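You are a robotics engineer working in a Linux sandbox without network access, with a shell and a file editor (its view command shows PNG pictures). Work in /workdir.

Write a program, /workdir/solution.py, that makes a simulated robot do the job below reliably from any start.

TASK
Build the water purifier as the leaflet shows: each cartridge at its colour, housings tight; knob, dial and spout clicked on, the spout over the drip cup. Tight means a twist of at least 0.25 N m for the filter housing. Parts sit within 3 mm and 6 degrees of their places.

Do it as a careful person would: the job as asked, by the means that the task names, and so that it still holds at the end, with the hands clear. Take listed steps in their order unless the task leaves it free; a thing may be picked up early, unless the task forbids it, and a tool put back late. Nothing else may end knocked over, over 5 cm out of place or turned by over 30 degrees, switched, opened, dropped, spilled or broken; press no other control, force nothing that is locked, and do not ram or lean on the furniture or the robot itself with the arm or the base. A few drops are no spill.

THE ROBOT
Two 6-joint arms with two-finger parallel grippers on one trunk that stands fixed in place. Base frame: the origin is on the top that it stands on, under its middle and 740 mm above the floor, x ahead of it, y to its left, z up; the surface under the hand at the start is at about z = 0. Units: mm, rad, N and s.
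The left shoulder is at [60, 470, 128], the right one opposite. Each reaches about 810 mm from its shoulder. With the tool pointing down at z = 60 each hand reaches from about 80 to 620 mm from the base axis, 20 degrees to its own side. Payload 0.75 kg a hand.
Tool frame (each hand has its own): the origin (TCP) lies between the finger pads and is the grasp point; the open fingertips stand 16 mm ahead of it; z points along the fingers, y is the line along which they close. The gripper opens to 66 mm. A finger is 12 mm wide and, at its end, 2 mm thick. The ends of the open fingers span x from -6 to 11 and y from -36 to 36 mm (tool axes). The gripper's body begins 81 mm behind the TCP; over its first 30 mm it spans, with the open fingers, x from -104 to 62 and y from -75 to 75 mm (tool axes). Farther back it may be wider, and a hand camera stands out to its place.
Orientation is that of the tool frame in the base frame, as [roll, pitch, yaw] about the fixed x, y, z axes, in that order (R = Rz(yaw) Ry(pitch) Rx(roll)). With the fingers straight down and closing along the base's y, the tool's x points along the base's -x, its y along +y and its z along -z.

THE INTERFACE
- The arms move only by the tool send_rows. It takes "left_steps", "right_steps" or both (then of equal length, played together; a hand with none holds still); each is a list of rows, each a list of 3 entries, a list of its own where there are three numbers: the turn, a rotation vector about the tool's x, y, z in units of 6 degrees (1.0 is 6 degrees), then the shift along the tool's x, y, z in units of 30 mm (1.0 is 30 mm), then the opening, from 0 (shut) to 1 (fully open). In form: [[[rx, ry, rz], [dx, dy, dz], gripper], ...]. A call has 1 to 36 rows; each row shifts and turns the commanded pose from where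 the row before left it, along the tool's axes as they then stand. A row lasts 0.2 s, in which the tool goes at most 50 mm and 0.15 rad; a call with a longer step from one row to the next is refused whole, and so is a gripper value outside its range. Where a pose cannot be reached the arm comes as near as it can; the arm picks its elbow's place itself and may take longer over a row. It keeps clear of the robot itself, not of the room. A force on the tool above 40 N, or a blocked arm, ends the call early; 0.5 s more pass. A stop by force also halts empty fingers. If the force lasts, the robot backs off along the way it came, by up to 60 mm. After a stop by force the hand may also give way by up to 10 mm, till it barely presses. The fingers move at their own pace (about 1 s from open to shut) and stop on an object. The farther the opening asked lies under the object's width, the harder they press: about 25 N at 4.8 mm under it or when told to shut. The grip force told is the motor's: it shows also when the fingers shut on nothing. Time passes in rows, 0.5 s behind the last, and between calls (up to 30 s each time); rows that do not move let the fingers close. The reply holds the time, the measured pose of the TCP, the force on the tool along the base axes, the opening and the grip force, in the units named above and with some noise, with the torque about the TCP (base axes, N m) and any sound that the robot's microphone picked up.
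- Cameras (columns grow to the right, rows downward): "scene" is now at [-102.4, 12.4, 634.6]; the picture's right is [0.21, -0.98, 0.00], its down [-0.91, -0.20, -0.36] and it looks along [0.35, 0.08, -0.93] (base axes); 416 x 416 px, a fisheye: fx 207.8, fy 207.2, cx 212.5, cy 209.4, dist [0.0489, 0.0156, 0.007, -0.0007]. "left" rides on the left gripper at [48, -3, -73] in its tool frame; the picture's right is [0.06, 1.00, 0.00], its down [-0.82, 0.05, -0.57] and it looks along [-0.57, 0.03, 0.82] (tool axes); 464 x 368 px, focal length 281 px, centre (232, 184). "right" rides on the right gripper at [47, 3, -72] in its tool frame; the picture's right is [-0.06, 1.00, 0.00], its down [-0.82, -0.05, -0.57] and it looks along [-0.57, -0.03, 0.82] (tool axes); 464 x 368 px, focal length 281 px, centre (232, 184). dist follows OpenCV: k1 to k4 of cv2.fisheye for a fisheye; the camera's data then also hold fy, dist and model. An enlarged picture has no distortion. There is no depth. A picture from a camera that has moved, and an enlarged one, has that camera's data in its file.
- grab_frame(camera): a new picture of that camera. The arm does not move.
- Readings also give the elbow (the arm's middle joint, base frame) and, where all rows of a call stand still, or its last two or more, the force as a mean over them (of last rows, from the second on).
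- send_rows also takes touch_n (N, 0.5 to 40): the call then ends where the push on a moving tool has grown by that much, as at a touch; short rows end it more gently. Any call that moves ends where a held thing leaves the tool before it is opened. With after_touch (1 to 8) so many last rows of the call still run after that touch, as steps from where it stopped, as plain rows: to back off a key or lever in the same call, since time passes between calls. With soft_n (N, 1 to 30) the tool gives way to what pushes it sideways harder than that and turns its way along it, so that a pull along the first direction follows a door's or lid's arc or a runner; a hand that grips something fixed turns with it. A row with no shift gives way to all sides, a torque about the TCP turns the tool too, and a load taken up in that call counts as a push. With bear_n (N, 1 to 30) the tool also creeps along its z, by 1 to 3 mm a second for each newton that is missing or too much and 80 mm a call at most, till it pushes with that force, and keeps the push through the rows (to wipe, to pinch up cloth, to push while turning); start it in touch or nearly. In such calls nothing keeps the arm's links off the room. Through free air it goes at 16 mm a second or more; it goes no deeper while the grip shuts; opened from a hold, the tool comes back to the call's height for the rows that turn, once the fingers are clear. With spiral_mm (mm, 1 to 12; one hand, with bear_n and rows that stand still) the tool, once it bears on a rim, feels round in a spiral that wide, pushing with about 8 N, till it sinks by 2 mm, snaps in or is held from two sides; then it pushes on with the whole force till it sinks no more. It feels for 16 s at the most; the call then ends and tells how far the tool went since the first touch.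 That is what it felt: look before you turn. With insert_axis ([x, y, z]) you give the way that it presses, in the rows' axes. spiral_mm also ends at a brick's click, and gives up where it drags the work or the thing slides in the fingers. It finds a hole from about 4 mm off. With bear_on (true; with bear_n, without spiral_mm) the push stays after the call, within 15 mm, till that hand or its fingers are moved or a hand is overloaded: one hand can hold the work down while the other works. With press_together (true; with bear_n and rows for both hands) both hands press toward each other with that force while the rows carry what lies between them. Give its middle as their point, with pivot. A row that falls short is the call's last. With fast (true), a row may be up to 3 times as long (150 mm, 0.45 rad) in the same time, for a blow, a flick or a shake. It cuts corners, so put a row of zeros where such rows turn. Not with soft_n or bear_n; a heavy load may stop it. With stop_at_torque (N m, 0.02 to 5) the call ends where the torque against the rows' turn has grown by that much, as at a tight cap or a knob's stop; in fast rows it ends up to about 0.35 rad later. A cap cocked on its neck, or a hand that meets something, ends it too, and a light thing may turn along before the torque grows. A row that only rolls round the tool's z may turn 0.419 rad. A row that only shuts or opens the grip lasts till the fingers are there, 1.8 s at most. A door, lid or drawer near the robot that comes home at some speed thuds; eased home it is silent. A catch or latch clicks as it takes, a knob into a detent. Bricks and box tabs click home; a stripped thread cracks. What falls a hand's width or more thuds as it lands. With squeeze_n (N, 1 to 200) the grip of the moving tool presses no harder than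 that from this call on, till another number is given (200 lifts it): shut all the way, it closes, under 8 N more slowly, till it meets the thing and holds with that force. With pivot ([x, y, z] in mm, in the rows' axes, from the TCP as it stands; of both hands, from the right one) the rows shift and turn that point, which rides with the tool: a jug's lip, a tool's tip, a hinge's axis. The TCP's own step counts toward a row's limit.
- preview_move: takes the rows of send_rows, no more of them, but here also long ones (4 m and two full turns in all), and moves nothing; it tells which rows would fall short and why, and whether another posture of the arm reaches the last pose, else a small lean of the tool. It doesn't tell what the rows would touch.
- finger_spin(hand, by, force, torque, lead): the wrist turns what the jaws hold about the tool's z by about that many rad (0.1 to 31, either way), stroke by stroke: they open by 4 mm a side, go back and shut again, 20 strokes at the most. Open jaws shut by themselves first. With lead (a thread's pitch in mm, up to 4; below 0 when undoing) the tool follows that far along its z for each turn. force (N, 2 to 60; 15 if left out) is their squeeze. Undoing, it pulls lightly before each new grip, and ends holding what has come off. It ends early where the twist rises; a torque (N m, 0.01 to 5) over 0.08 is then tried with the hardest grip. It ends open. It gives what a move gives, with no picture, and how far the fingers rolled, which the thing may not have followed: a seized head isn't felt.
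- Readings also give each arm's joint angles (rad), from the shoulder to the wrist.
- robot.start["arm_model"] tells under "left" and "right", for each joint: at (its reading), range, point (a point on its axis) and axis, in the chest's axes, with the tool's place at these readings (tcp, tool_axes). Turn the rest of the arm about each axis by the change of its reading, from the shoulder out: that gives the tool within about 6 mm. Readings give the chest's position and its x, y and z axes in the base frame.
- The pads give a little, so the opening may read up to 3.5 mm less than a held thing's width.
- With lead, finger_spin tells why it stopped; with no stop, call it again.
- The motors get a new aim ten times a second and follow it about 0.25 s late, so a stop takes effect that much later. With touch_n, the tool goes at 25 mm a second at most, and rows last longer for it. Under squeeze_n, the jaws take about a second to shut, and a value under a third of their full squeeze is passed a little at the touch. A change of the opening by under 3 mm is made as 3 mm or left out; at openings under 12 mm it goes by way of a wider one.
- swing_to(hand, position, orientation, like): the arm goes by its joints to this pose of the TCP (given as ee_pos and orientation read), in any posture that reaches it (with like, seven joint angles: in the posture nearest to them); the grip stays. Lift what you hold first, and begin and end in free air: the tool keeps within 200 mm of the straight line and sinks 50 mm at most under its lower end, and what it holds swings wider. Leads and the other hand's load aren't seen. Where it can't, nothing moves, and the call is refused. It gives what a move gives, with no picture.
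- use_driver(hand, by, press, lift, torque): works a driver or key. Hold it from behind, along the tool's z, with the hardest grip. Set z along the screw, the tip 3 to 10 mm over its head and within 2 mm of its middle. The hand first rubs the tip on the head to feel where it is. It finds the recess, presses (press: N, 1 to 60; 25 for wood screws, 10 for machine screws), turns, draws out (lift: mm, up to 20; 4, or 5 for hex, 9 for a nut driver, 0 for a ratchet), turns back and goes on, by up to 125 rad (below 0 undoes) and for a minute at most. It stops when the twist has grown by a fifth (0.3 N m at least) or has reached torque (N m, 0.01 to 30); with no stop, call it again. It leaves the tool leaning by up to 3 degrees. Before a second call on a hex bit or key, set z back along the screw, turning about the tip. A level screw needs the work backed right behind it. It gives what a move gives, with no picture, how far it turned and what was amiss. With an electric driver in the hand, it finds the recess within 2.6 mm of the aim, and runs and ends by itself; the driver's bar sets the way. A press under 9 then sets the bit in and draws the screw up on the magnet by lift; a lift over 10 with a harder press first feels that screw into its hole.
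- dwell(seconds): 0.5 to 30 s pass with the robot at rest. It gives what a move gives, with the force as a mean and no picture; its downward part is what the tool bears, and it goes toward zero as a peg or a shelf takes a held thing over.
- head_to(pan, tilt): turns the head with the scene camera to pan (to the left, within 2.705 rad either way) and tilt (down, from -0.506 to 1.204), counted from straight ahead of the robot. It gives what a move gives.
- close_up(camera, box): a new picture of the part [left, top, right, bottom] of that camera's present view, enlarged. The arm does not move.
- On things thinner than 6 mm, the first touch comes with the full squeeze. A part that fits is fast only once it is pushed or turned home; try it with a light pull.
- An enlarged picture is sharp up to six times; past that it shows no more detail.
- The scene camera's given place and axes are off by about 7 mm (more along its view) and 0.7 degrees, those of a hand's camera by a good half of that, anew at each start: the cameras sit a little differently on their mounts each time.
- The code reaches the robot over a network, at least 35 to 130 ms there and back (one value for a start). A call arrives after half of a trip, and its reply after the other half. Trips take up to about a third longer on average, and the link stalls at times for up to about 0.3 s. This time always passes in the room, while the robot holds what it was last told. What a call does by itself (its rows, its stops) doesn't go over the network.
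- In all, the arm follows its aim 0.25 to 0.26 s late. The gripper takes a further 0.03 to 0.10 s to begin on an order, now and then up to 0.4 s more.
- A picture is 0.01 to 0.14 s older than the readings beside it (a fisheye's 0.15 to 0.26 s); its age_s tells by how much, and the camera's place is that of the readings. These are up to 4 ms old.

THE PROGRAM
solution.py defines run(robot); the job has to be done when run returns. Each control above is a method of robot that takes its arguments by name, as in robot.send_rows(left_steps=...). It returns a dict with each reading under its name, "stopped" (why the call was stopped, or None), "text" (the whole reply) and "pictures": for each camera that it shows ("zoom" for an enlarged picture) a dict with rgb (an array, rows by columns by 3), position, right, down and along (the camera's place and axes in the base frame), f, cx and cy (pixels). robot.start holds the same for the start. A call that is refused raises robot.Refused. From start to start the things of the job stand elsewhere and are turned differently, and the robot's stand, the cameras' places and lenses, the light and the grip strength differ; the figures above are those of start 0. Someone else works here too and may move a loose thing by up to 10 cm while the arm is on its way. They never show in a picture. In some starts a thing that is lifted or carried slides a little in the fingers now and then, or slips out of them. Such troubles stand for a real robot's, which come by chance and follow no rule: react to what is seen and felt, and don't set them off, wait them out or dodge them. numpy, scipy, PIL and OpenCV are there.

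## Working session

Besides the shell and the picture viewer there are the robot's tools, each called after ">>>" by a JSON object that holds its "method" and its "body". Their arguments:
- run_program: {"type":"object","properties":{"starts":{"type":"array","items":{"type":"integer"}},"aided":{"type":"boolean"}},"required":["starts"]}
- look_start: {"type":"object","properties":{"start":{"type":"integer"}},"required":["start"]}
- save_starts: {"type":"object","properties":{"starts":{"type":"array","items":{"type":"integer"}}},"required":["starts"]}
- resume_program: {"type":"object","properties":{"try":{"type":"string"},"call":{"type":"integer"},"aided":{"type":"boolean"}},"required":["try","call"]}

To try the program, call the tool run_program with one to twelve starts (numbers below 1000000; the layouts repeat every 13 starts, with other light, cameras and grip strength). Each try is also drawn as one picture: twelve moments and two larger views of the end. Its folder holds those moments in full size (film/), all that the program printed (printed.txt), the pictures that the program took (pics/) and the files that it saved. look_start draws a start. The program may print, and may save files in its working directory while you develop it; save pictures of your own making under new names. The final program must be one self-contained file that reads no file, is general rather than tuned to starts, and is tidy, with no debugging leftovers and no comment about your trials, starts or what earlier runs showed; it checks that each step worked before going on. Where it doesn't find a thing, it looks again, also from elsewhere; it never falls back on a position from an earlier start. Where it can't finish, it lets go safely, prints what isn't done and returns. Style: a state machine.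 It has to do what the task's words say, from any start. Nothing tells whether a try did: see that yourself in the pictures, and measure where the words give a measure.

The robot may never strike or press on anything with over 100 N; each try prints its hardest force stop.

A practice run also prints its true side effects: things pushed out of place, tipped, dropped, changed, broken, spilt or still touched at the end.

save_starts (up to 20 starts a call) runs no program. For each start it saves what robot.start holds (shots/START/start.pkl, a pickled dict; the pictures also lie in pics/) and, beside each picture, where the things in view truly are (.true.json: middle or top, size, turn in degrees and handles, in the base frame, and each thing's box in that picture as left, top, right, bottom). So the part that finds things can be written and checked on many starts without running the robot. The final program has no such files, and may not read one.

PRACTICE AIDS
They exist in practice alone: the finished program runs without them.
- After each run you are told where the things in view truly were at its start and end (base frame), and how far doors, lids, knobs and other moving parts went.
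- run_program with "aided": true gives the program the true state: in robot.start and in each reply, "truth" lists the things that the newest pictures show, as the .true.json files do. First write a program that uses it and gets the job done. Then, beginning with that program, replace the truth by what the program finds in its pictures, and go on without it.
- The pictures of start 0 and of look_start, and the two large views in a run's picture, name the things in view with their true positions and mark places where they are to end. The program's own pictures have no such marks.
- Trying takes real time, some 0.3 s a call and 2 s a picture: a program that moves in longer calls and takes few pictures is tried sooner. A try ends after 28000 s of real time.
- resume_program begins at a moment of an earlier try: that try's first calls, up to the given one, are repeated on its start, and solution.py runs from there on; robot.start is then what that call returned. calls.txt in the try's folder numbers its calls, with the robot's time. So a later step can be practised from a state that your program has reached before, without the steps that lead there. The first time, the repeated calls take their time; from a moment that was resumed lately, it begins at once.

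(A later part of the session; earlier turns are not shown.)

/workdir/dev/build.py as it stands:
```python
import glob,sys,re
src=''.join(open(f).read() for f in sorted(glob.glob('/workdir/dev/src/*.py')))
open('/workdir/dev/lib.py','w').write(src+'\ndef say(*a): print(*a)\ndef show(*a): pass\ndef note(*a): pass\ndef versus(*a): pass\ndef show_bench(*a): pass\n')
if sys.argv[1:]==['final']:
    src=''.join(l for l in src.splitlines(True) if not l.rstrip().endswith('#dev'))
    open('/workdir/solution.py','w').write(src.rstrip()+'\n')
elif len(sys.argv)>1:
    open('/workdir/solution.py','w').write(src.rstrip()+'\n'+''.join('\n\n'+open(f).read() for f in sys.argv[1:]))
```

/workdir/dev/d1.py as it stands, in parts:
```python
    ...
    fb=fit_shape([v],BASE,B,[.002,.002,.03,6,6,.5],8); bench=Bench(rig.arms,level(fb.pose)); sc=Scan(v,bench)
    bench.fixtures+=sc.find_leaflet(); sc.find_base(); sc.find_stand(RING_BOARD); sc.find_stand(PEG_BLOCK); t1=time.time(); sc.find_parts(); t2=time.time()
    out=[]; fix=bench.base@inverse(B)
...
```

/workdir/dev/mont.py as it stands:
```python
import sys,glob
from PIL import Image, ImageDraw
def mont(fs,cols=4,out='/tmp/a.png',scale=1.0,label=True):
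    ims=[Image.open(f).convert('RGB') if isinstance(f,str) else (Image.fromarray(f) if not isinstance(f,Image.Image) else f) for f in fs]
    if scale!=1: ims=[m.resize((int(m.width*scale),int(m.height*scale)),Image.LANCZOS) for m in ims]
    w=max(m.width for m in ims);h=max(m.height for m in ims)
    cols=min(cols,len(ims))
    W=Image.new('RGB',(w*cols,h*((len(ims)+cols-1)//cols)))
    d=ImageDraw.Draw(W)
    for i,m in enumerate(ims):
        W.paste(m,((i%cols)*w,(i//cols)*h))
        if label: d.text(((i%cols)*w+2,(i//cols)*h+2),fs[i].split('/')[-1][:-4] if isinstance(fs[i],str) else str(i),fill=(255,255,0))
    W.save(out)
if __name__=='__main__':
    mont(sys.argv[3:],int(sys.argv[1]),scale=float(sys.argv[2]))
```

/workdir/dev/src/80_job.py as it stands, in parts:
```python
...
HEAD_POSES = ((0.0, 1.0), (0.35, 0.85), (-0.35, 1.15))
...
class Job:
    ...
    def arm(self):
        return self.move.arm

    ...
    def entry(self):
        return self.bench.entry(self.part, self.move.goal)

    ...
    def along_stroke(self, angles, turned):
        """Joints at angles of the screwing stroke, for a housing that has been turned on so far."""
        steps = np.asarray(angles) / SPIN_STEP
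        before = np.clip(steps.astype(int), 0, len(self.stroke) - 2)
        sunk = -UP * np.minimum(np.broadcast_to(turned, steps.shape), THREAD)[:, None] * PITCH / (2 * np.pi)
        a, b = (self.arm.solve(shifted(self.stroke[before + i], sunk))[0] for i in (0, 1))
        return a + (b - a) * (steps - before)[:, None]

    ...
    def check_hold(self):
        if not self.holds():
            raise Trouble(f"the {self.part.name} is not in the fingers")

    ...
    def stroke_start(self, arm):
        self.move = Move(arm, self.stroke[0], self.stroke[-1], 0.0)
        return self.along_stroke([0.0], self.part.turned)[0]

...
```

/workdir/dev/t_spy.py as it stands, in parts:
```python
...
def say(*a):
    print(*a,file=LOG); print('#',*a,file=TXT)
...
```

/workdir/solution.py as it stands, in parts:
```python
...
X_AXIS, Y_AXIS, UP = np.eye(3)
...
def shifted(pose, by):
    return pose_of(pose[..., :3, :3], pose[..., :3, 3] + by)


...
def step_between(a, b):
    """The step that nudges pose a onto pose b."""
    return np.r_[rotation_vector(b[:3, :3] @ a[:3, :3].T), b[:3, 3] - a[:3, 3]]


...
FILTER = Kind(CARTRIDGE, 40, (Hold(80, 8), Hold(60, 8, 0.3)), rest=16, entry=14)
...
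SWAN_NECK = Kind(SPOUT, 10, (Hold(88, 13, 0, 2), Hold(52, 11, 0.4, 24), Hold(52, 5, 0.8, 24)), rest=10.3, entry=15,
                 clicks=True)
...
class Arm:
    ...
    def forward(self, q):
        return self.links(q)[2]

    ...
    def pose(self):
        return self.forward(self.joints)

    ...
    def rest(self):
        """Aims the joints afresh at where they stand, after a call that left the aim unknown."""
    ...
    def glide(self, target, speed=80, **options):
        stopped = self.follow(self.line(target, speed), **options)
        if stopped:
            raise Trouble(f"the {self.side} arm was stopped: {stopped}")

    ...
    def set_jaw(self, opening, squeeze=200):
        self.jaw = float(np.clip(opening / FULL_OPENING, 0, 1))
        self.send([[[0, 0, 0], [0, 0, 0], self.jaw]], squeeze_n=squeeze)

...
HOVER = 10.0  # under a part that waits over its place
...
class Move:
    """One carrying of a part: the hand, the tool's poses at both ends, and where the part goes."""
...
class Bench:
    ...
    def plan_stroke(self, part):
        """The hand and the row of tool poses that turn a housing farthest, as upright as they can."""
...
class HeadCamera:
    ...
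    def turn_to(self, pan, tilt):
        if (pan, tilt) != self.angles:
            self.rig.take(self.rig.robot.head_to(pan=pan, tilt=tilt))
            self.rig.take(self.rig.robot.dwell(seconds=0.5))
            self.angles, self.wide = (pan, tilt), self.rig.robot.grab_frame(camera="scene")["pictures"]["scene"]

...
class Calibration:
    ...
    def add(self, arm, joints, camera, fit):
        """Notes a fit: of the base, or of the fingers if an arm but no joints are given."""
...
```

```bash
cd /workdir/dev; cat > ed.py <<'EOF'
def sub(f,a,b,n=1):
    f='/workdir/dev/src/'+[x for x in __import__('os').listdir('/workdir/dev/src') if x.startswith(str(f))][0]
    s=open(f).read(); assert a in s,(f,a); open(f,'w').write(s.replace(a,b,n))
EOF
python3 - <<'EOF'
from ed import sub
sub(80,'''        self.head.turn_to(*HEAD_POSES[self.part.tries // 2 % len(HEAD_POSES)])
''','')
sub(55,'''        if part.kind is SWAN_NECK and pose[2, 2] > 0.9 and pose[2, 3] > 6:
            heights = heights or [25.0]
''','''        if part.kind is SWAN_NECK and pose[2, 2] > 0.9:
            heights.append(PEG_TOP - pose[2, 3])
''')
sub(20,'''RIBS = 14.0''','''PEG_TOP = 37.0
RIBS = 14.0''')
sub(80,'''        pose = self.arm.pose @ self.grip
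        self.arm.rest()
        self.arm.glide(shifted(self.arm.pose, UP * (self.bench.entry(self.part, pose) + HOVER)), 30)
''','''        entry = self.bench.entry(self.part, self.arm.pose @ self.grip)
        self.arm.rest()
        if entry:
            self.arm.glide(shifted(self.arm.pose, UP * (entry + HOVER)), 30)
''')
sub(80,'''        arm.set_jaw(0)
        self.check_hold()
        sweep, pace''','''        arm.set_jaw(0)
        if arm.opening < FILTER.width + 5:
            part.home, part.pose, part.tumbled = False, None, True
        self.check_hold()
        sweep, pace''')
sub(80,'''        arm, self.stroke = self.bench.plan_stroke(self.part)
        first = arm.forward(self.stroke_start(arm))
''','''        arm, self.stroke = self.bench.plan_stroke(self.part)
        self.move = Move(arm, self.stroke[0], self.stroke[-1], 0.0)
        first = arm.forward(self.along_stroke([0.0], self.part.turned)[0])
''')
sub(80,'''    def stroke_start(self, arm):
        self.move = Move(arm, self.stroke[0], self.stroke[-1], 0.0)
        return self.along_stroke([0.0], self.part.turned)[0]

''','')
sub(65,'''                    if np.linalg.norm(step_between(bench.base''','''                    say('head base %.2f %.2f' % (fit.found, fit.visible), step_between(bench.base, fit.pose) * (150, 150, 150, 1, 1, 1))  #dev
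                    if np.linalg.norm(step_between(bench.base''')
EOF
sed -i 's/sc.find_stand(RING_BOARD); sc.find_stand(PEG_BLOCK); t1=time.time(); sc.find_parts()/t1=time.time(); sc.find_loose_things()/' d1.py
python3 build.py t_spy.py
cat > undef.py <<'EOF'
import ast,builtins,sys,symtable
src=open('/workdir/solution.py').read(); top=symtable.symtable(src,'s','exec')
G={s.get_name() for s in top.get_symbols() if s.is_assigned() or s.is_imported() or s.is_namespace()}|set(dir(builtins))
used=set()
def walk(t):
    for s in t.get_symbols():
        if s.is_referenced() and (s.is_global() or t is top):
            used.add(s.get_name())
            if s.get_name() not in G: print('UNDEFINED',s.get_name(),t.get_name())
    for c in t.get_children(): walk(c)
walk(top); print('unused',sorted(G-used-set(dir(builtins))))
EOF
python3 undef.py
```

```text
unused ['io', 'load_state', 'run', 'sys', 'wrap']
```

>>> {"method": "run_program", "body": {"starts": [14,15,17,22], "aided": true}}

```text
start 14: the program ran to its end; ended at 390 s after 296 calls; force stops 0; side effects: none; picture: runs/028_start14/film.png
truly, at the start (base frame, mm): purifier base middle [243.0, -9.0, 28.0], turned 87.0 degrees; sealing ring middle [394.0, 170.0, 17.0], turned -93.0 degrees; sediment cartridge middle [324.0, -387.0, 48.0], turned -77.0 degrees; sealing ring middle [399.0, 260.0, 17.0], turned -93.0 degrees; carbon cartridge middle [311.0, -448.0, 48.0], turned -93.0 degrees; sealing ring middle [405.0, 350.0, 17.0], turned -93.0 degrees; membrane cartridge middle [344.0, -317.0, 48.0], turned 93.0 degrees; spout collar middle [487.0, -50.0, 5.0], turned 112.0 degrees; drip cup middle [196.0, -439.0, 11.0], turned 104.0 degrees; drip grille middle [504.0, 209.0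, 5.0], turned -167.0 degrees; filter housing middle [457.0, -195.0, 29.0], turned 67.0 degrees; filter housing middle [453.0, -311.0, 29.0], turned 4.0 degrees; filter housing middle [415.0, -480.0, 29.0], turned 157.0 degrees; swan-neck spout middle [291.0, -237.0, 73.0], turned -80.0 degrees; flow knob middle [476.0, -382.0, 10.0], turned 127.0 degrees; month dial middle [126.0, -290.0, 7.0], turned 80.0 degrees
truly, at the end (base frame, mm): purifier base middle [243.0, -9.0, 28.0], turned 87.0 degrees; sealing ring middle [387.0, -121.0, 3.0], turned -30.0 degrees; sediment cartridge middle [324.0, -387.0, 48.0], turned -77.0 degrees; sealing ring middle [399.0, 260.0, 17.0], turned -93.0 degrees; carbon cartridge middle [311.0, -448.0, 48.0], turned -93.0 degrees; sealing ring middle [405.0, 350.0, 17.0], turned -93.0 degrees; membrane cartridge middle [344.0, -317.0, 48.0], turned 93.0 degrees; spout collar middle [487.0, -50.0, 5.0], turned 112.0 degrees; drip cup middle [196.0, -439.0, 11.0], turned 104.0 degrees; drip grille middle [504.0, 209.0, 5.0], turned -167.0 degrees; filter housing middle [457.0, -195.0, 29.0], turned 67.0 degrees; filter housing middle [453.0, -311.0, 29.0], turned 4.0 degrees; filter housing middle [415.0, -480.0, 29.0], turned 157.0 degrees; swan-neck spout middle [291.0, -237.0, 73.0], turned -80.0 degrees; flow knob middle [476.0, -382.0, 10.0], turned 127.0 degrees; month dial middle [126.0, -290.0, 7.0], turned 80.0 degrees
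setback: the base is not where it was
setback: the base is not where it was
setback: the base is not where it was
setback: the base is not where it was
setback: the base is not where it was
setback: the base is not where it was
setback: the right arm was stopped: stopped in row 19 (right hand): the held thing left the tool; the commanded pose is now the measured one
setback: the base is not where it was
not done: sealing ring 1, sealing ring 2, sealing ring 3, sediment cartridge, carbon cartridge, membrane cartridge, filter housing 2, filter housing 1, filter housing 3, month dial, flow knob, drip cup, drip grille, spout collar, spout

start 15: the program ran to its end; ended at 400 s after 315 calls; force stops 0; side effects: none; picture: runs/028_start15/film.png
truly, at the start (base frame, mm): purifier base middle [301.0, -6.0, 28.0], turned -94.0 degrees; sealing ring middle [339.0, 240.0, 17.0], turned -92.0 degrees; sediment cartridge middle [306.0, -378.0, 48.0], turned -127.0 degrees; sealing ring middle [343.0, 330.0, 17.0], turned -92.0 degrees; carbon cartridge middle [278.0, -508.0, 48.0], turned -112.0 degrees; sealing ring middle [346.0, 419.0, 17.0], turned -92.0 degrees; membrane cartridge middle [378.0, -318.0, 48.0], turned 9.0 degrees; spout collar middle [437.0, 26.0, 5.0], turned 36.0 degrees; drip cup middle [158.0, -49.0, 11.0], turned -156.0 degrees; drip grille middle [160.0, 108.0, 5.0], turned -17.0 degrees; filter housing middle [368.0, -227.0, 57.0], turned -88.0 degrees; filter housing middle [486.0, -342.0, 29.0], turned 0.0 degrees; filter housing middle [524.0, -465.0, 29.0], turned 176.0 degrees; swan-neck spout middle [210.0, -223.0, 73.0], turned -97.0 degrees; flow knob middle [335.0, -463.0, 10.0], turned -86.0 degrees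; month dial middle [85.0, -239.0, 7.0], turned -165.0 degrees
truly, at the end (base frame, mm): purifier base middle [301.0, -6.0, 28.0], turned -94.0 degrees; sealing ring middle [440.0, 78.0, 3.0], turned -45.0 degrees; sediment cartridge middle [306.0, -378.0, 48.0], turned -127.0 degrees; sealing ring middle [338.0, 22.0, 29.0], turned -121.0 degrees; carbon cartridge middle [278.0, -508.0, 48.0], turned -112.0 degrees; sealing ring middle [344.0, 107.0, 29.0], turned -141.0 degrees; membrane cartridge middle [378.0, -318.0, 48.0], turned 9.0 degrees; spout collar middle [437.0, 26.0, 5.0], turned 36.0 degrees; drip cup middle [158.0, -49.0, 11.0], turned -156.0 degrees; drip grille middle [160.0, 108.0, 5.0], turned -17.0 degrees; filter housing middle [368.0, -227.0, 57.0], turned -88.0 degrees; filter housing middle [486.0, -342.0, 29.0], turned 0.0 degrees; filter housing middle [524.0, -465.0, 29.0], turned 176.0 degrees; swan-neck spout middle [210.0, -223.0, 73.0], turned -97.0 degrees; flow knob middle [335.0, -463.0, 10.0], turned -86.0 degrees; month dial middle [85.0, -239.0, 7.0], turned -165.0 degrees
setback: a straight move leaves the arm's reach
setback: the left arm was stopped: stopped in row 12 (left hand): the held thing left the tool; the commanded pose is now the measured one
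setback: a straight move leaves the arm's reach
setback: the sealing ring 3 is not where it was
setback: a straight move leaves the arm's reach
setback: a straight move leaves the arm's reach
setback: a straight move leaves the arm's reach
setback: the left arm was stopped: stopped in row 14 (left hand): the held thing left the tool; the commanded pose is now the measured one
not done: sealing ring 3, sediment cartridge, carbon cartridge, membrane cartridge, filter housing 2, filter housing 1, filter housing 3, month dial, flow knob, drip cup, drip grille, spout collar, spout

start 17: the program ran to its end; ended at 321 s after 213 calls; force stops 0; side effects: none; picture: runs/028_start17/film.png
truly, at the start (base frame, mm): purifier base middle [368.0, -38.0, 28.0], turned -89.0 degrees; sealing ring middle [353.0, 227.0, 17.0], turned -79.0 degrees; sediment cartridge middle [333.0, -438.0, 48.0], turned -56.0 degrees; sealing ring middle [336.0, 315.0, 17.0], turned -79.0 degrees; carbon cartridge middle [370.0, -507.0, 48.0], turned -167.0 degrees; sealing ring middle [319.0, 404.0, 17.0], turned -79.0 degrees; membrane cartridge middle [347.0, -369.0, 48.0], turned -92.0 degrees; spout collar middle [227.0, 102.0, 5.0], turned 127.0 degrees; drip cup middle [171.0, -83.0, 11.0], turned 148.0 degrees; drip grille middle [448.0, 306.0, 5.0], turned 99.0 degrees; filter housing middle [582.0, -209.0, 29.0], turned -19.0 degrees; filter housing middle [448.0, -290.0, 29.0], turned -119.0 degrees; filter housing middle [478.0, -428.0, 57.0], turned -86.0 degrees; swan-neck spout middle [270.0, -289.0, 73.0], turned -93.0 degrees; flow knob middle [243.0, -137.0, 10.0], turned 95.0 degrees; month dial middle [134.0, -207.0, 7.0], turned 164.0 degrees
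truly, at the end (base frame, mm): purifier base middle [368.0, -38.0, 28.0], turned -89.0 degrees; sealing ring middle [399.0, 79.0, 39.0], turned -89.0 degrees; sediment cartridge middle [333.0, -438.0, 48.0], turned -56.0 degrees; sealing ring middle [399.0, 78.0, 34.0], turned -96.0 degrees; carbon cartridge middle [370.0, -507.0, 48.0], turned -167.0 degrees; sealing ring middle [399.0, 79.0, 29.0], turned -112.0 degrees; membrane cartridge middle [347.0, -369.0, 48.0], turned -92.0 degrees; spout collar middle [227.0, 102.0, 5.0], turned 127.0 degrees; drip cup middle [171.0, -83.0, 11.0], turned 148.0 degrees; drip grille middle [448.0, 306.0, 5.0], turned 99.0 degrees; filter housing middle [582.0, -209.0, 29.0], turned -19.0 degrees; filter housing middle [448.0, -290.0, 29.0], turned -119.0 degrees; filter housing middle [478.0, -428.0, 57.0], turned -86.0 degrees; swan-neck spout middle [270.0, -289.0, 73.0], turned -93.0 degrees; flow knob middle [243.0, -137.0, 10.0], turned 95.0 degrees; month dial middle [134.0, -207.0, 7.0], turned 164.0 degrees
setback: the sealing ring 1 does not sit right
setback: the sealing ring 1 does not sit right
setback: the sealing ring 1 does not sit right
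setback: no hand can bring the sealing ring 1 to its place
setback: no hand can bring the sealing ring 1 to its place
setback: no hand can bring the sealing ring 1 to its place
setback: no hand can bring the sealing ring 1 to its place
setback: no hand can bring the sealing ring 1 to its place
not done: sealing ring 1, sealing ring 2, sealing ring 3, sediment cartridge, carbon cartridge, membrane cartridge, filter housing 2, filter housing 1, filter housing 3, month dial, flow knob, drip cup, drip grille, spout collar, spout

start 22: the program ran to its end; ended at 307 s after 209 calls; force stops 0; side effects: none; picture: runs/028_start22/film.png
truly, at the start (base frame, mm): purifier base middle [327.0, -36.0, 28.0], turned 3.0 degrees; sealing ring middle [423.0, 181.0, 17.0], turned -95.0 degrees; sediment cartridge middle [316.0, -404.0, 48.0], turned -72.0 degrees; sealing ring middle [432.0, 271.0, 17.0], turned -95.0 degrees; carbon cartridge middle [255.0, -433.0, 48.0], turned -88.0 degrees; sealing ring middle [440.0, 360.0, 17.0], turned -95.0 degrees; membrane cartridge middle [317.0, -299.0, 48.0], turned 81.0 degrees; spout collar middle [310.0, 142.0, 5.0], turned 127.0 degrees; drip cup middle [235.0, -280.0, 11.0], turned -179.0 degrees; drip grille middle [223.0, 337.0, 5.0], turned -138.0 degrees; filter housing middle [346.0, -172.0, 57.0], turned -97.0 degrees; filter housing middle [421.0, -318.0, 29.0], turned -98.0 degrees; filter housing middle [405.0, -482.0, 29.0], turned -176.0 degrees; swan-neck spout middle [229.0, -182.0, 73.0], turned -103.0 degrees; flow knob middle [513.0, -340.0, 10.0], turned -134.0 degrees; month dial middle [136.0, -244.0, 7.0], turned -30.0 degrees
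truly, at the end (base frame, mm): purifier base middle [327.0, -36.0, 28.0], turned 3.0 degrees; sealing ring middle [211.0, -8.0, 39.0], turned -125.0 degrees; sediment cartridge middle [316.0, -404.0, 48.0], turned -72.0 degrees; sealing ring middle [210.0, -8.0, 34.0], turned -139.0 degrees; carbon cartridge middle [255.0, -433.0, 48.0], turned -88.0 degrees; sealing ring middle [210.0, -7.0, 29.0], turned -149.0 degrees; membrane cartridge middle [317.0, -299.0, 48.0], turned 81.0 degrees; spout collar middle [310.0, 142.0, 5.0], turned 127.0 degrees; drip cup middle [235.0, -280.0, 11.0], turned -179.0 degrees; drip grille middle [223.0, 337.0, 5.0], turned -138.0 degrees; filter housing middle [346.0, -172.0, 57.0], turned -97.0 degrees; filter housing middle [421.0, -318.0, 29.0], turned -98.0 degrees; filter housing middle [405.0, -482.0, 29.0], turned -176.0 degrees; swan-neck spout middle [229.0, -182.0, 73.0], turned -103.0 degrees; flow knob middle [513.0, -340.0, 10.0], turned -134.0 degrees; month dial middle [136.0, -244.0, 7.0], turned -30.0 degrees
setback: the sealing ring 1 does not sit right
setback: the sealing ring 1 does not sit right
setback: the sealing ring 1 does not sit right
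setback: no hand can bring the sealing ring 1 to its place
setback: no hand can bring the sealing ring 1 to its place
setback: no hand can bring the sealing ring 1 to its place
setback: no hand can bring the sealing ring 1 to its place
setback: no hand can bring the sealing ring 1 to its place
not done: sealing ring 1, sealing ring 2, sealing ring 3, sediment cartridge, carbon cartridge, membrane cartridge, filter housing 2, filter housing 1, filter housing 3, month dial, flow knob, drip cup, drip grille, spout collar, spout
```

```bash
cd /workdir/runs; for k in 14 17; do echo "=== $k"; grep -v -E "^   search|^--|^left|^right" 028_start$k/log.txt | cut -c1-210 | head -32; done; grep "^--" 028_start14/log.txt | head -12
```

```text
=== 14
base [249.47  -5.82   6.42] 87.02083245567333 0.8733275013861421 1.0
head base 0.86 1.00 [-0.28 -0.4   0.04  1.43 -0.02  3.7 ]
misses [0.48 0.69 1.23 1.03 3.75 1.   1.48 0.86 2.15 0.8  2.26 1.7  2.66]
head base 0.87 1.00 [-0.12 -0.   -0.08 -0.01 -0.03  0.  ]
head base 0.87 1.00 [-0.14 -0.01 -0.09 -0.   -0.04  0.  ]
PLAN sealing ring 1 left merit 1.99 (array([390., -40.]), np.float64(0.0)) leans 0 0 from [398.49 173.01  14.02] truth [ 0.6 -0.  -0.5  0.1  0. ]
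sight sealing ring 1 found 0.95 vis 0.64 [ 0.09  0.06  0.   -1.97  0.72 -0.88] truth [-1.4  0.7 -1.4  0.1  0. ]
grasp err 0.5 opening 4.4 force 32.0 shift [ 0.16 -0.24  0.38]
grip [0.95 0.95 0.94] vis 0.52 [-0.07  0.25  0.36  0.38  0.71  0.39] opening 4.4 truth [-1.5  0.7 -1.4  0.7  1. ] before [-1.5 -0.2 -0.9  0.7  1. ]
grip [1.   1.   0.99] vis 0.52 [ 0.19  0.3  -0.36 -0.42  0.55  0.11] opening 4.4 truth [-1.4  1.  -1.1  0.4  0. ] before [-1.6  0.2 -1.1  0.3  0. ]
down to -2 [-0.   -0.79  2.91] [-7.2, 11.6, -1.1]
down to -2 [-0.27 -0.28  1.91] [-6.7, 9.6, -0.8]
sight sealing ring 1 found 0.97 vis 0.86 [-0.14  0.71 -0.01  0.02 -0.94 -0.27] truth [-1.   0.1 -0.8  0.7  0. ]
TRUTH sealing ring 1  base [243.0, -9.0, 28.0] 87.0
head base 0.87 1.00 [-0.15 -0.01 -0.1  -0.02 -0.03  0.04]
PLAN sealing ring 1 right merit 1.57 seat leans 1 0 from [390.02 -40.94  -0.27] truth [-1.   0.1 -0.8  0.7  0. ]
sight sealing ring 1 found 0.96 vis 0.88 [-0.18 -0.13  0.07 -0.9  -2.73 -1.12] truth [-1.9 -2.6 -1.9  0.7  0. ]
grasp err 1.0 opening 5.2 force 31.9 shift [-0.32 -0.11  0.26]
grip [1. 1. 1.] vis 0.53 [-0.01 -0.48  0.52 -0.68 -1.35 -0.63] opening 5.2 truth [-1.8 -2.5 -1.7  1.   1. ] before [-3.4 -2.3 -2.2  1.4  1. ]
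grip [0.98 0.98 0.97] vis 0.53 [-0.19 -0.08 -0.03  0.02  0.08  0.26] opening 5.2 truth [-2.7 -0.1 -0.6  0.2  0. ] before [-2.6 -0.1 -0.4  0.1  0. ]
base found 0.19 vis 0.18 [-0.07  0.05  0.33 -1.22 -0.03  0.56] sd [0.15 0.24 0.35]
TROUBLE align the base is not where it was
grip [0.91 0.91 0.92] vis 0.53 [ 0.43 -0.17 -0.18  0.21  0.35  0.13] opening 4.7 truth [-6.2 -4.3 -1.4  1.3  2. ] before [-5.9 -4.7 -1.1  1.1  2. ]
head base 0.87 1.00 [-0.13 -0.02 -0.07 -0.03 -0.02  0.06]
grip [0.98 0.97 0.97] vis 0.53 [-0.21 -0.05  0.53 -0.54 -0.5  -0.08] opening 4.7 truth [-2.4  0.8 -0.7  0.4  0. ] before [-3.2  0.3 -0.8  0.2  0. ]
base found 0.19 vis 0.17 [ 0.01  0.04  0.21 -1.07  0.35  0.91] sd [0.15 0.24 0.33]
TROUBLE align the base is not where it was
grip [0.94 0.94 0.91] vis 0.54 [ 0.51 -0.85 -0.44  0.42  0.2   1.22] opening 4.4 truth [-6.4 -4.4 -1.7  1.9  2. ] before [-5.8 -4.6 -0.3  0.9  2. ]
head base 0.87 1.00 [-0.13 -0.01 -0.08 -0.02 -0.03  0.02]
grip [0.97 0.97 0.98] vis 0.53 [-0.05 -5.09  0.96 -1.17 -0.33  0.89] opening 4.2 truth [-2.  -0.1 -0.3  5.   6. ] before [-3.1 -1.4  0.6  0.2  6. ]
base found 0.21 vis 0.17 [-0.02  0.05  0.35 -0.75  0.08  0.52] sd [0.14 0.22 0.31]
TROUBLE align the base is not where it was
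=== 17
base [369.74 -46.26   8.97] -88.75593680395122 0.8874219252188311 1.0
head base 0.86 1.00 [-0.2  -1.09 -0.71  2.95 -0.33  5.03]
misses [0.69 0.54 0.52 0.68 1.19 1.16 2.23 1.28 0.68 0.44 0.99 1.71 0.84 1.48 1.9  1.53 1.47]
head base 0.88 1.00 [ 0.17  0.    0.14 -0.01  0.02  0.01]
head base 0.89 1.00 [ 0.18 -0.01  0.13 -0.01  0.02  0.01]
PLAN sealing ring 1 left merit 1.70 seat leans 0 0 from [309.18 403.96  13.99] truth [ 3.7 -1.8 -0.5  0.   0. ]
sight sealing ring 1 found 0.93 vis 0.87 [-0.06  0.15 -0.01  2.7   1.44 -0.35] truth [ 6.4 -0.3 -0.9  0.2  0. ]
grasp err 0.4 opening 5.2 force 32.9 shift [ 1.14 -0.34 -0.19]
grip [0.95 0.95 0.93] vis 0.57 [ 0.65  0.86 -0.23 -0.26  0.47  0.15] opening 5.2 truth [ 6.1  0.8 -0.1  1.2  1. ] before [ 5.6  0.4 -0.3  0.2  1. ]
grip [1. 1. 1.] vis 0.57 [ 0.12 -0.05 -0.13 -0.14  0.05 -0.17] opening 5.0 truth [ 2.9 -0.9 -0.9  0.1  0. ] before [ 2.7 -0.8 -1.1  0.   0. ]
base found 0.74 vis 0.15 [ 0.04  0.04 -0.04  0.7   0.12  0.21] sd [0.09 0.39 0.41]
hook [ 0.44 -0.29  2.17] [-2.6, 3.3, -1.6]
hook [-1.84 -2.67 -0.79] [-1.1, -0.1, -1.2]
hook [-1.56 -1.96  2.09] [-2.1, 0.5, -1.4]
sight sealing ring 1 found 1.00 vis 0.50 [ 8.45 -7.53 -0.02  0.17 -0.27  7.28] truth [ 2.5 -0.9 -1.1 11.3 13. ]
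TROUBLE inspect the sealing ring 1 does not sit right
TRUTH sealing ring 1 [-115.   33.] z[27.0, 48.0] tilt 13 yaw -23 base [368.0, -38.0, 28.0] -89.0
head base 0.80 1.00 [ 0.24 -0.07  0.1  -0.04  0.07  0.1 ]
PLAN sealing ring 1 left merit 1.70 seat leans 0 0 from [326.29 315.83  13.98] truth [ 3.  -1.1 -0.5  0.   0. ]
sight sealing ring 1 found 0.93 vis 0.73 [-0.1   0.12 -0.01  2.07  1.47 -0.8 ] truth [ 5.1  0.4 -1.3  0.2  0. ]
grasp err 0.7 opening 5.2 force 32.6 shift [-0.04 -0.24 -0.02]
grip [0.97 0.98 0.98] vis 0.54 [-0.32 -0.23  0.21 -0.36 -1.22 -0.51] opening 5.0 truth [ 4.8  0.  -0.6  0.5  1. ] before [ 5.1  1.3 -1.2  0.2  1. ]
grip [0.71 0.47 0.47] vis 0.55 [ 0.16 -0.26 -0.06  0.06  0.92 -0.2 ] opening 5.0 truth [ 2.6 -0.7 -0.6  0.1  0. ] before [ 2.  -1.4 -0.7  0.4  0. ]
base found 0.53 vis 0.22 [ 0.11 -0.01  0.02  0.51  0.31  0.31] sd [0.06 0.14 0.31]
hook [0.35 0.7  0.35] [1.9, -1.5, 0.3]
hook [ 1.9   0.65 -1.35] [3.4, -3.8, -0.1]
hook [1.77 0.29 1.43] [1.5, -0.9, -0.3]
sight sealing ring 1 found 1.00 vis 0.05 [-0.01 -0.01 -0.   -0.4  -0.24  4.01] truth [ 2.1 -0.3 -1.2  0.1  0. ]
TROUBLE inspect the sealing ring 1 does not sit right
TRUTH sealing ring 1 [-115.   33.] z[31.0, 36.0] tilt 0 yaw -7 ; [-116.   33.] z[26.0, 31.0] tilt 0 yaw -23 base [368.0, -38.0, 28.0] -89.0
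head base 0.83 1.00 [ 0.37 -0.18  0.11 -0.08  0.11  0.24]
BENCH off [('sealing ring 3', None)]
-- 0 orient 0 real 0
-- 15 calibrate 11 real 68
-- 47 choose 96 real 165
-- 47 survey 96 real 165
-- 55 plan 96 real 184
-- 55 approach 96 real 188
-- 57 locate 125 real 193
-- 59 grasp 125 real 195
-- 68 lift 140 real 204
-- 71 bring 142 real 208
-- 72 align 146 real 213
-- 74 set_down 146 real 215
```

```bash
cd /workdir/runs; for k in 15; do echo "=== $k"; grep -v -E "^   search|^--|^left|^right|^head" 028_start$k/log.txt | cut -c1-210 | sed -n 3,60p; done; grep -E "^sight|TRUTH" 028_start22/log.txt | head -3
```

```text
=== 15
PLAN sealing ring 1 left merit 1.70 seat leans 0 0 from [338.03 422.72  13.91] truth [-1.2 -1.4 -0.6  0.   0. ]
sight sealing ring 1 found 0.90 vis 0.82 [-0.06 -0.01 -0.    2.65  0.51  0.54] truth [ 1.4 -0.9 -0.   0.1  0. ]
grasp err 0.9 opening 5.1 force 27.2 shift [-0.01 -0.15  0.13]
grip [0.92 0.92 0.91] vis 0.53 [ 0.42 -0.14  0.46  0.51  0.92  0.32] opening 5.1 truth [ 1.  -0.7  0.2  0.9  1. ] before [ 1.7 -1.7  0.4  0.5  1. ]
grip [0.98 0.98 0.98] vis 0.53 [ 0.02 -0.19 -0.41 -0.42 -0.18  0.28] opening 5.1 truth [ 0.5 -1.  -0.2  0.2  0. ] before [ 0.2 -0.4  0.1  0.4  0. ]
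base found 0.59 vis 0.11 [ 0.    0.02 -0.02  0.46 -0.45  0.6 ] sd [0.16 0.43 0.48]
hook [-0.33 -0.17 -1.95] [2.8, -3.4, -0.4]
hook [-1.58 -1.46 -0.06] [2.8, -5.5, 0.3]
hook [-0.84 -0.39  1.61] [0.3, -3.2, 0.8]
sight sealing ring 1 found 1.00 vis 0.21 [ 0.34 -0.14 -0.07 -0.01  0.91 -0.71] truth [ 0.4 -0.3 -0.6  0.4  0. ]
TRUTH sealing ring 1 [-116.   35.] z[26.0, 31.0] tilt 0 yaw -47 base [301.0, -6.0, 28.0] -94.0
PLAN sealing ring 2 left merit 1.70 seat leans 0 0 from [335.71 332.98  13.95] truth [-1.3 -1.1 -0.6  0.1  0. ]
sight sealing ring 2 found 0.89 vis 0.81 [-0.01 -0.01  0.    2.12  0.35  0.3 ] truth [ 0.8 -0.8 -0.2  0.   0. ]
grasp err 0.9 opening 5.1 force 27.4 shift [-0.28  0.28  0.01]
grip [0.9  0.89 0.9 ] vis 0.54 [ 0.46  0.22 -0.19 -0.42  0.99  0.21] opening 5.1 truth [ 1.  -0.5 -0.   0.4  0. ] before [ 0.1 -1.2 -0.   0.1  0. ]
grip [0.9 0.9 0.9] vis 0.53 [-0.23 -0.06 -0.11 -0.1  -0.19  0.04] opening 5.1 truth [ 1.2 -0.8 -0.4  0.4  0. ] before [ 1.3 -0.6 -0.2  0.3  0. ]
base found 0.57 vis 0.13 [ 0.03 -0.02 -0.06  0.17  0.3   0.63] sd [0.12 0.27 0.32]
hook [-0.73  0.67 -1.05] [-3.2, 3.9, -3.1]
hook [-1.49 -1.28  0.33] [-0.2, -0.8, -0.2]
hook [-1.38 -0.04  1.2 ] [-1.9, 1.5, -0.7]
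sight sealing ring 2 found 1.00 vis 0.21 [ 0.36 -0.13  0.    0.24 -1.17 -1.02] truth [ 0.5 -0.4 -0.9  0.4  0. ]
TRUTH sealing ring 2 [-31.  35.] z[26.0, 31.0] tilt 0 yaw -27 ; [-116.   35.] z[26.0, 31.0] tilt 0 yaw -47 base [301.0, -6.0, 28.0] -94.0
PLAN sealing ring 3 left merit 1.30 seat leans 0 0 from [333.61 243.44  13.99] truth [-0.2 -1.6 -0.5  0.   0. ]
sight sealing ring 3 found 0.90 vis 0.81 [ 0.06 -0.02  0.    1.47  0.15  0.1 ] truth [ 1.2 -1.5 -0.4  0.   0. ]
grasp err 0.7 opening 4.8 force 26.9 shift [0.37 0.68 0.22]
grip [0.93 0.94 0.94] vis 0.53 [ 1.38  1.61 -0.42 -0.55  1.05  0.36] opening 4.8 truth [ 1.2 -1.   0.1  2.1  2. ] before [-0.1 -1.4 -0.2  0.4  2. ]
grip [0.98 0.98 0.98] vis 0.53 [ 0.06  0.48  0.32  0.34 -0.66  0.77] opening 4.8 truth [ 0.7 -0.2 -0.5  0.6  0. ] before [0.8 0.5 0.3 0.1 0. ]
base found 0.99 vis 0.15 [-0.02 -0.01 -0.   -0.2   0.22  0.08] sd [0.1  0.24 0.39]
TROUBLE hook_ring a straight move leaves the arm's reach
   ! 146 stopped in row 12 (left hand): the held thing left the tool; the commanded pose is now the measured one ['heard: thud']
TROUBLE withdraw the left arm was stopped: stopped in row 12 (left hand): the held thing left the tool; the commanded pose is now the measured one
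PLAN sealing ring 3 left merit 1.29 seat leans 0 0 from [411.85 115.    -0.08] truth [ -0.1  -0.7  -0.6   0.  180. ]
sight sealing ring 3 found 0.74 vis 0.82 [ 0.16  0.04 -0.    1.25 -0.1   0.06] truth [  1.1  -0.8  -0.5   0.1 180. ]
grasp err 0.6 opening 5.1 force 27.2 shift [0.77 0.68 0.01]
grip [0.62 0.61 0.61] vis 0.53 [-1.22  0.96  0.65  0.51  0.85 -1.2 ] opening 5.1 truth [  0.    0.4   0.3   1.6 180. ] before [  0.1  -0.8  -0.3   0.2 180. ]
grip [1. 1. 1.] vis 0.53 [ 1.73 -1.07 -0.57 -0.55 -0.34  1.32] opening 5.1 truth [  1.   -0.7  -0.8   1.7 178. ] before [  0.2  -0.5  -0.3   0.3 178. ]
base found 0.90 vis 0.15 [ 0.08 -0.03  0.06  0.04  0.41 -0.04] sd [0.08 0.12 0.18]
TROUBLE hook_ring a straight move leaves the arm's reach
grip [0.97 0.97 0.97] vis 0.53 [ 0.06  0.18 -0.14 -0.15  0.18  0.18] opening 5.1 truth [ -0.   -1.4   0.2   0.8 180. ] before [ -0.3  -1.6   0.4   0.8 180. ]
grip [1. 1. 1.] vis 0.53 [-0.16 -0.06  0.03  0.06  0.4  -0.23] opening 5.1 truth [  1.7  -0.6  -0.4   0.2 180. ] before [  1.5  -1.   -0.6   0.2 180. ]
down to -2 [-1.62  1.27  0.22] [2.3, 1.5, 2.9]
down to -2 [-1.62  1.27  0.22] [2.0, -0.8, 2.0]
sight sealing ring 3 found 0.96 vis 0.87 [ 0.15  0.16 -0.01 -2.15  0.77  0.  ] truth [  1.1  -1.4  -0.5   0.2 180. ]
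TRUTH sealing ring 3 [-31.  35.] z[26.0, 31.0] tilt 0 yaw -27 ; [-116.   35.] z[26.0, 31.0] tilt 0 yaw -47 base [301.0, -6.0, 28.0] -94.0
PLAN sealing ring 3 left merit 1.29 seat leans 0 0 from [227.85 360.77   0.  ] truth [  1.1  -1.4  -0.5   0.2 180. ]
sight sealing ring 3 found 0.07 vis 0.72 [ 0.03  0.01  0.   19.06 17.3  -5.05] truth [ 17.8 -62.1  -5.5   0.2 180. ]
TROUBLE locate the sealing ring 3 is not where it was
PLAN sealing ring 3 left merit 1.29 seat leans 0 0 from [228.2  438.19  -0.03] truth [ -0.9  -1.9  -0.5   0.1 180. ]
sight sealing ring 3 found 0.97 vis 0.82 [-0.03 -0.   -0.    2.34  0.82  0.45] truth [  1.4  -1.1  -0.1   0.1 180. ]
grasp err 0.8 opening 5.1 force 27.4 shift [-0.04  0.23 -0.09]
grip [1. 1. 1.] vis 0.53 [ 0.03 -0.11 -0.26 -0.38  0.63  0.28] opening 5.1 truth [  1.4  -1.1   0.2   0.2 180. ] before [  0.9  -1.8   0.5   0.3 180. ]
grip [0.96 0.96 0.96] vis 0.53 [-0.06 -0.12 -0.24 -0.26 -0.17  0.03] opening 5.1 truth [  1.3  -0.   -0.1   0.5 180. ] before [  0.9  -0.1  -0.    0.4 180. ]
base found 0.78 vis 0.18 [-0.03 -0.01 -0.01 -0.11  0.07  0.26] sd [0.1  0.24 0.38]
TROUBLE hook_ring a straight move leaves the arm's reach
grip [0.98 0.98 0.98] vis 0.53 [0.16 0.18 0.01 0.01 0.   0.13] opening 5.1 truth [  0.6  -1.1   0.9   0.2 180. ] before [  0.6  -1.2   0.9   0.1 180. ]
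grip [0.99 0.99 0.99] vis 0.54 [ 0.06 -0.03 -0.06 -0.08 -0.25 -0.09] opening 5.1 truth [  1.1  -0.7  -0.7   0.4 180. ] before [  0.9  -0.5  -0.8   0.3 180. ]
base found 0.82 vis 0.18 [-0.02 -0.    0.01 -0.03  0.33 -0.04] sd [0.08 0.14 0.21]
TROUBLE hook_ring a straight move leaves the arm's reach
sight sealing ring 1 found 0.96 vis 0.56 [ 0.07  0.15  0.    3.64  1.39 -1.55] truth [ 3.7 -0.2 -2.1  0.1  0. ]
sight sealing ring 1 found 1.00 vis 0.46 [ 8.74  4.63 -0.03 -0.3   0.76  7.57] truth [-0.1  1.  -1.1 10.2 11. ]
TRUTH sealing ring 1 [-115.   34.] z[29.0, 45.0] tilt 11 yaw -151 base [327.0, -36.0, 28.0] 3.0
```

```bash
cd /workdir/runs; ls 028_start14/*base.jpg 028_start17/*base.jpg 028_start15/*base.jpg; python3 ../dev/mont.py 3 0.8 $(ls 028_start14/*base.jpg | head -1) $(ls 028_start17/*base.jpg | head -1) $(ls 028_start15/*base.jpg | head -1) $(ls 028_start17/*sight.jpg | sed -n 2p) $(ls 028_start22/*sight.jpg | sed -n 2p) $(ls 028_start15/*sight.jpg | sed -n 2p)
```

```text
028_start14/v0108_base.jpg
028_start14/v0124_base.jpg
028_start14/v0140_base.jpg
028_start14/v0185_base.jpg
028_start14/v0201_base.jpg
028_start14/v0217_base.jpg
028_start14/v0288_base.jpg
028_start15/v0073_base.jpg
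028_start15/v0110_base.jpg
028_start15/v0144_base.jpg
028_start15/v0177_base.jpg
028_start15/v0238_base.jpg
028_start15/v0254_base.jpg
028_start15/v0298_base.jpg
028_start17/v0081_base.jpg
028_start17/v0124_base.jpg
028_start17/v0160_base.jpg
```

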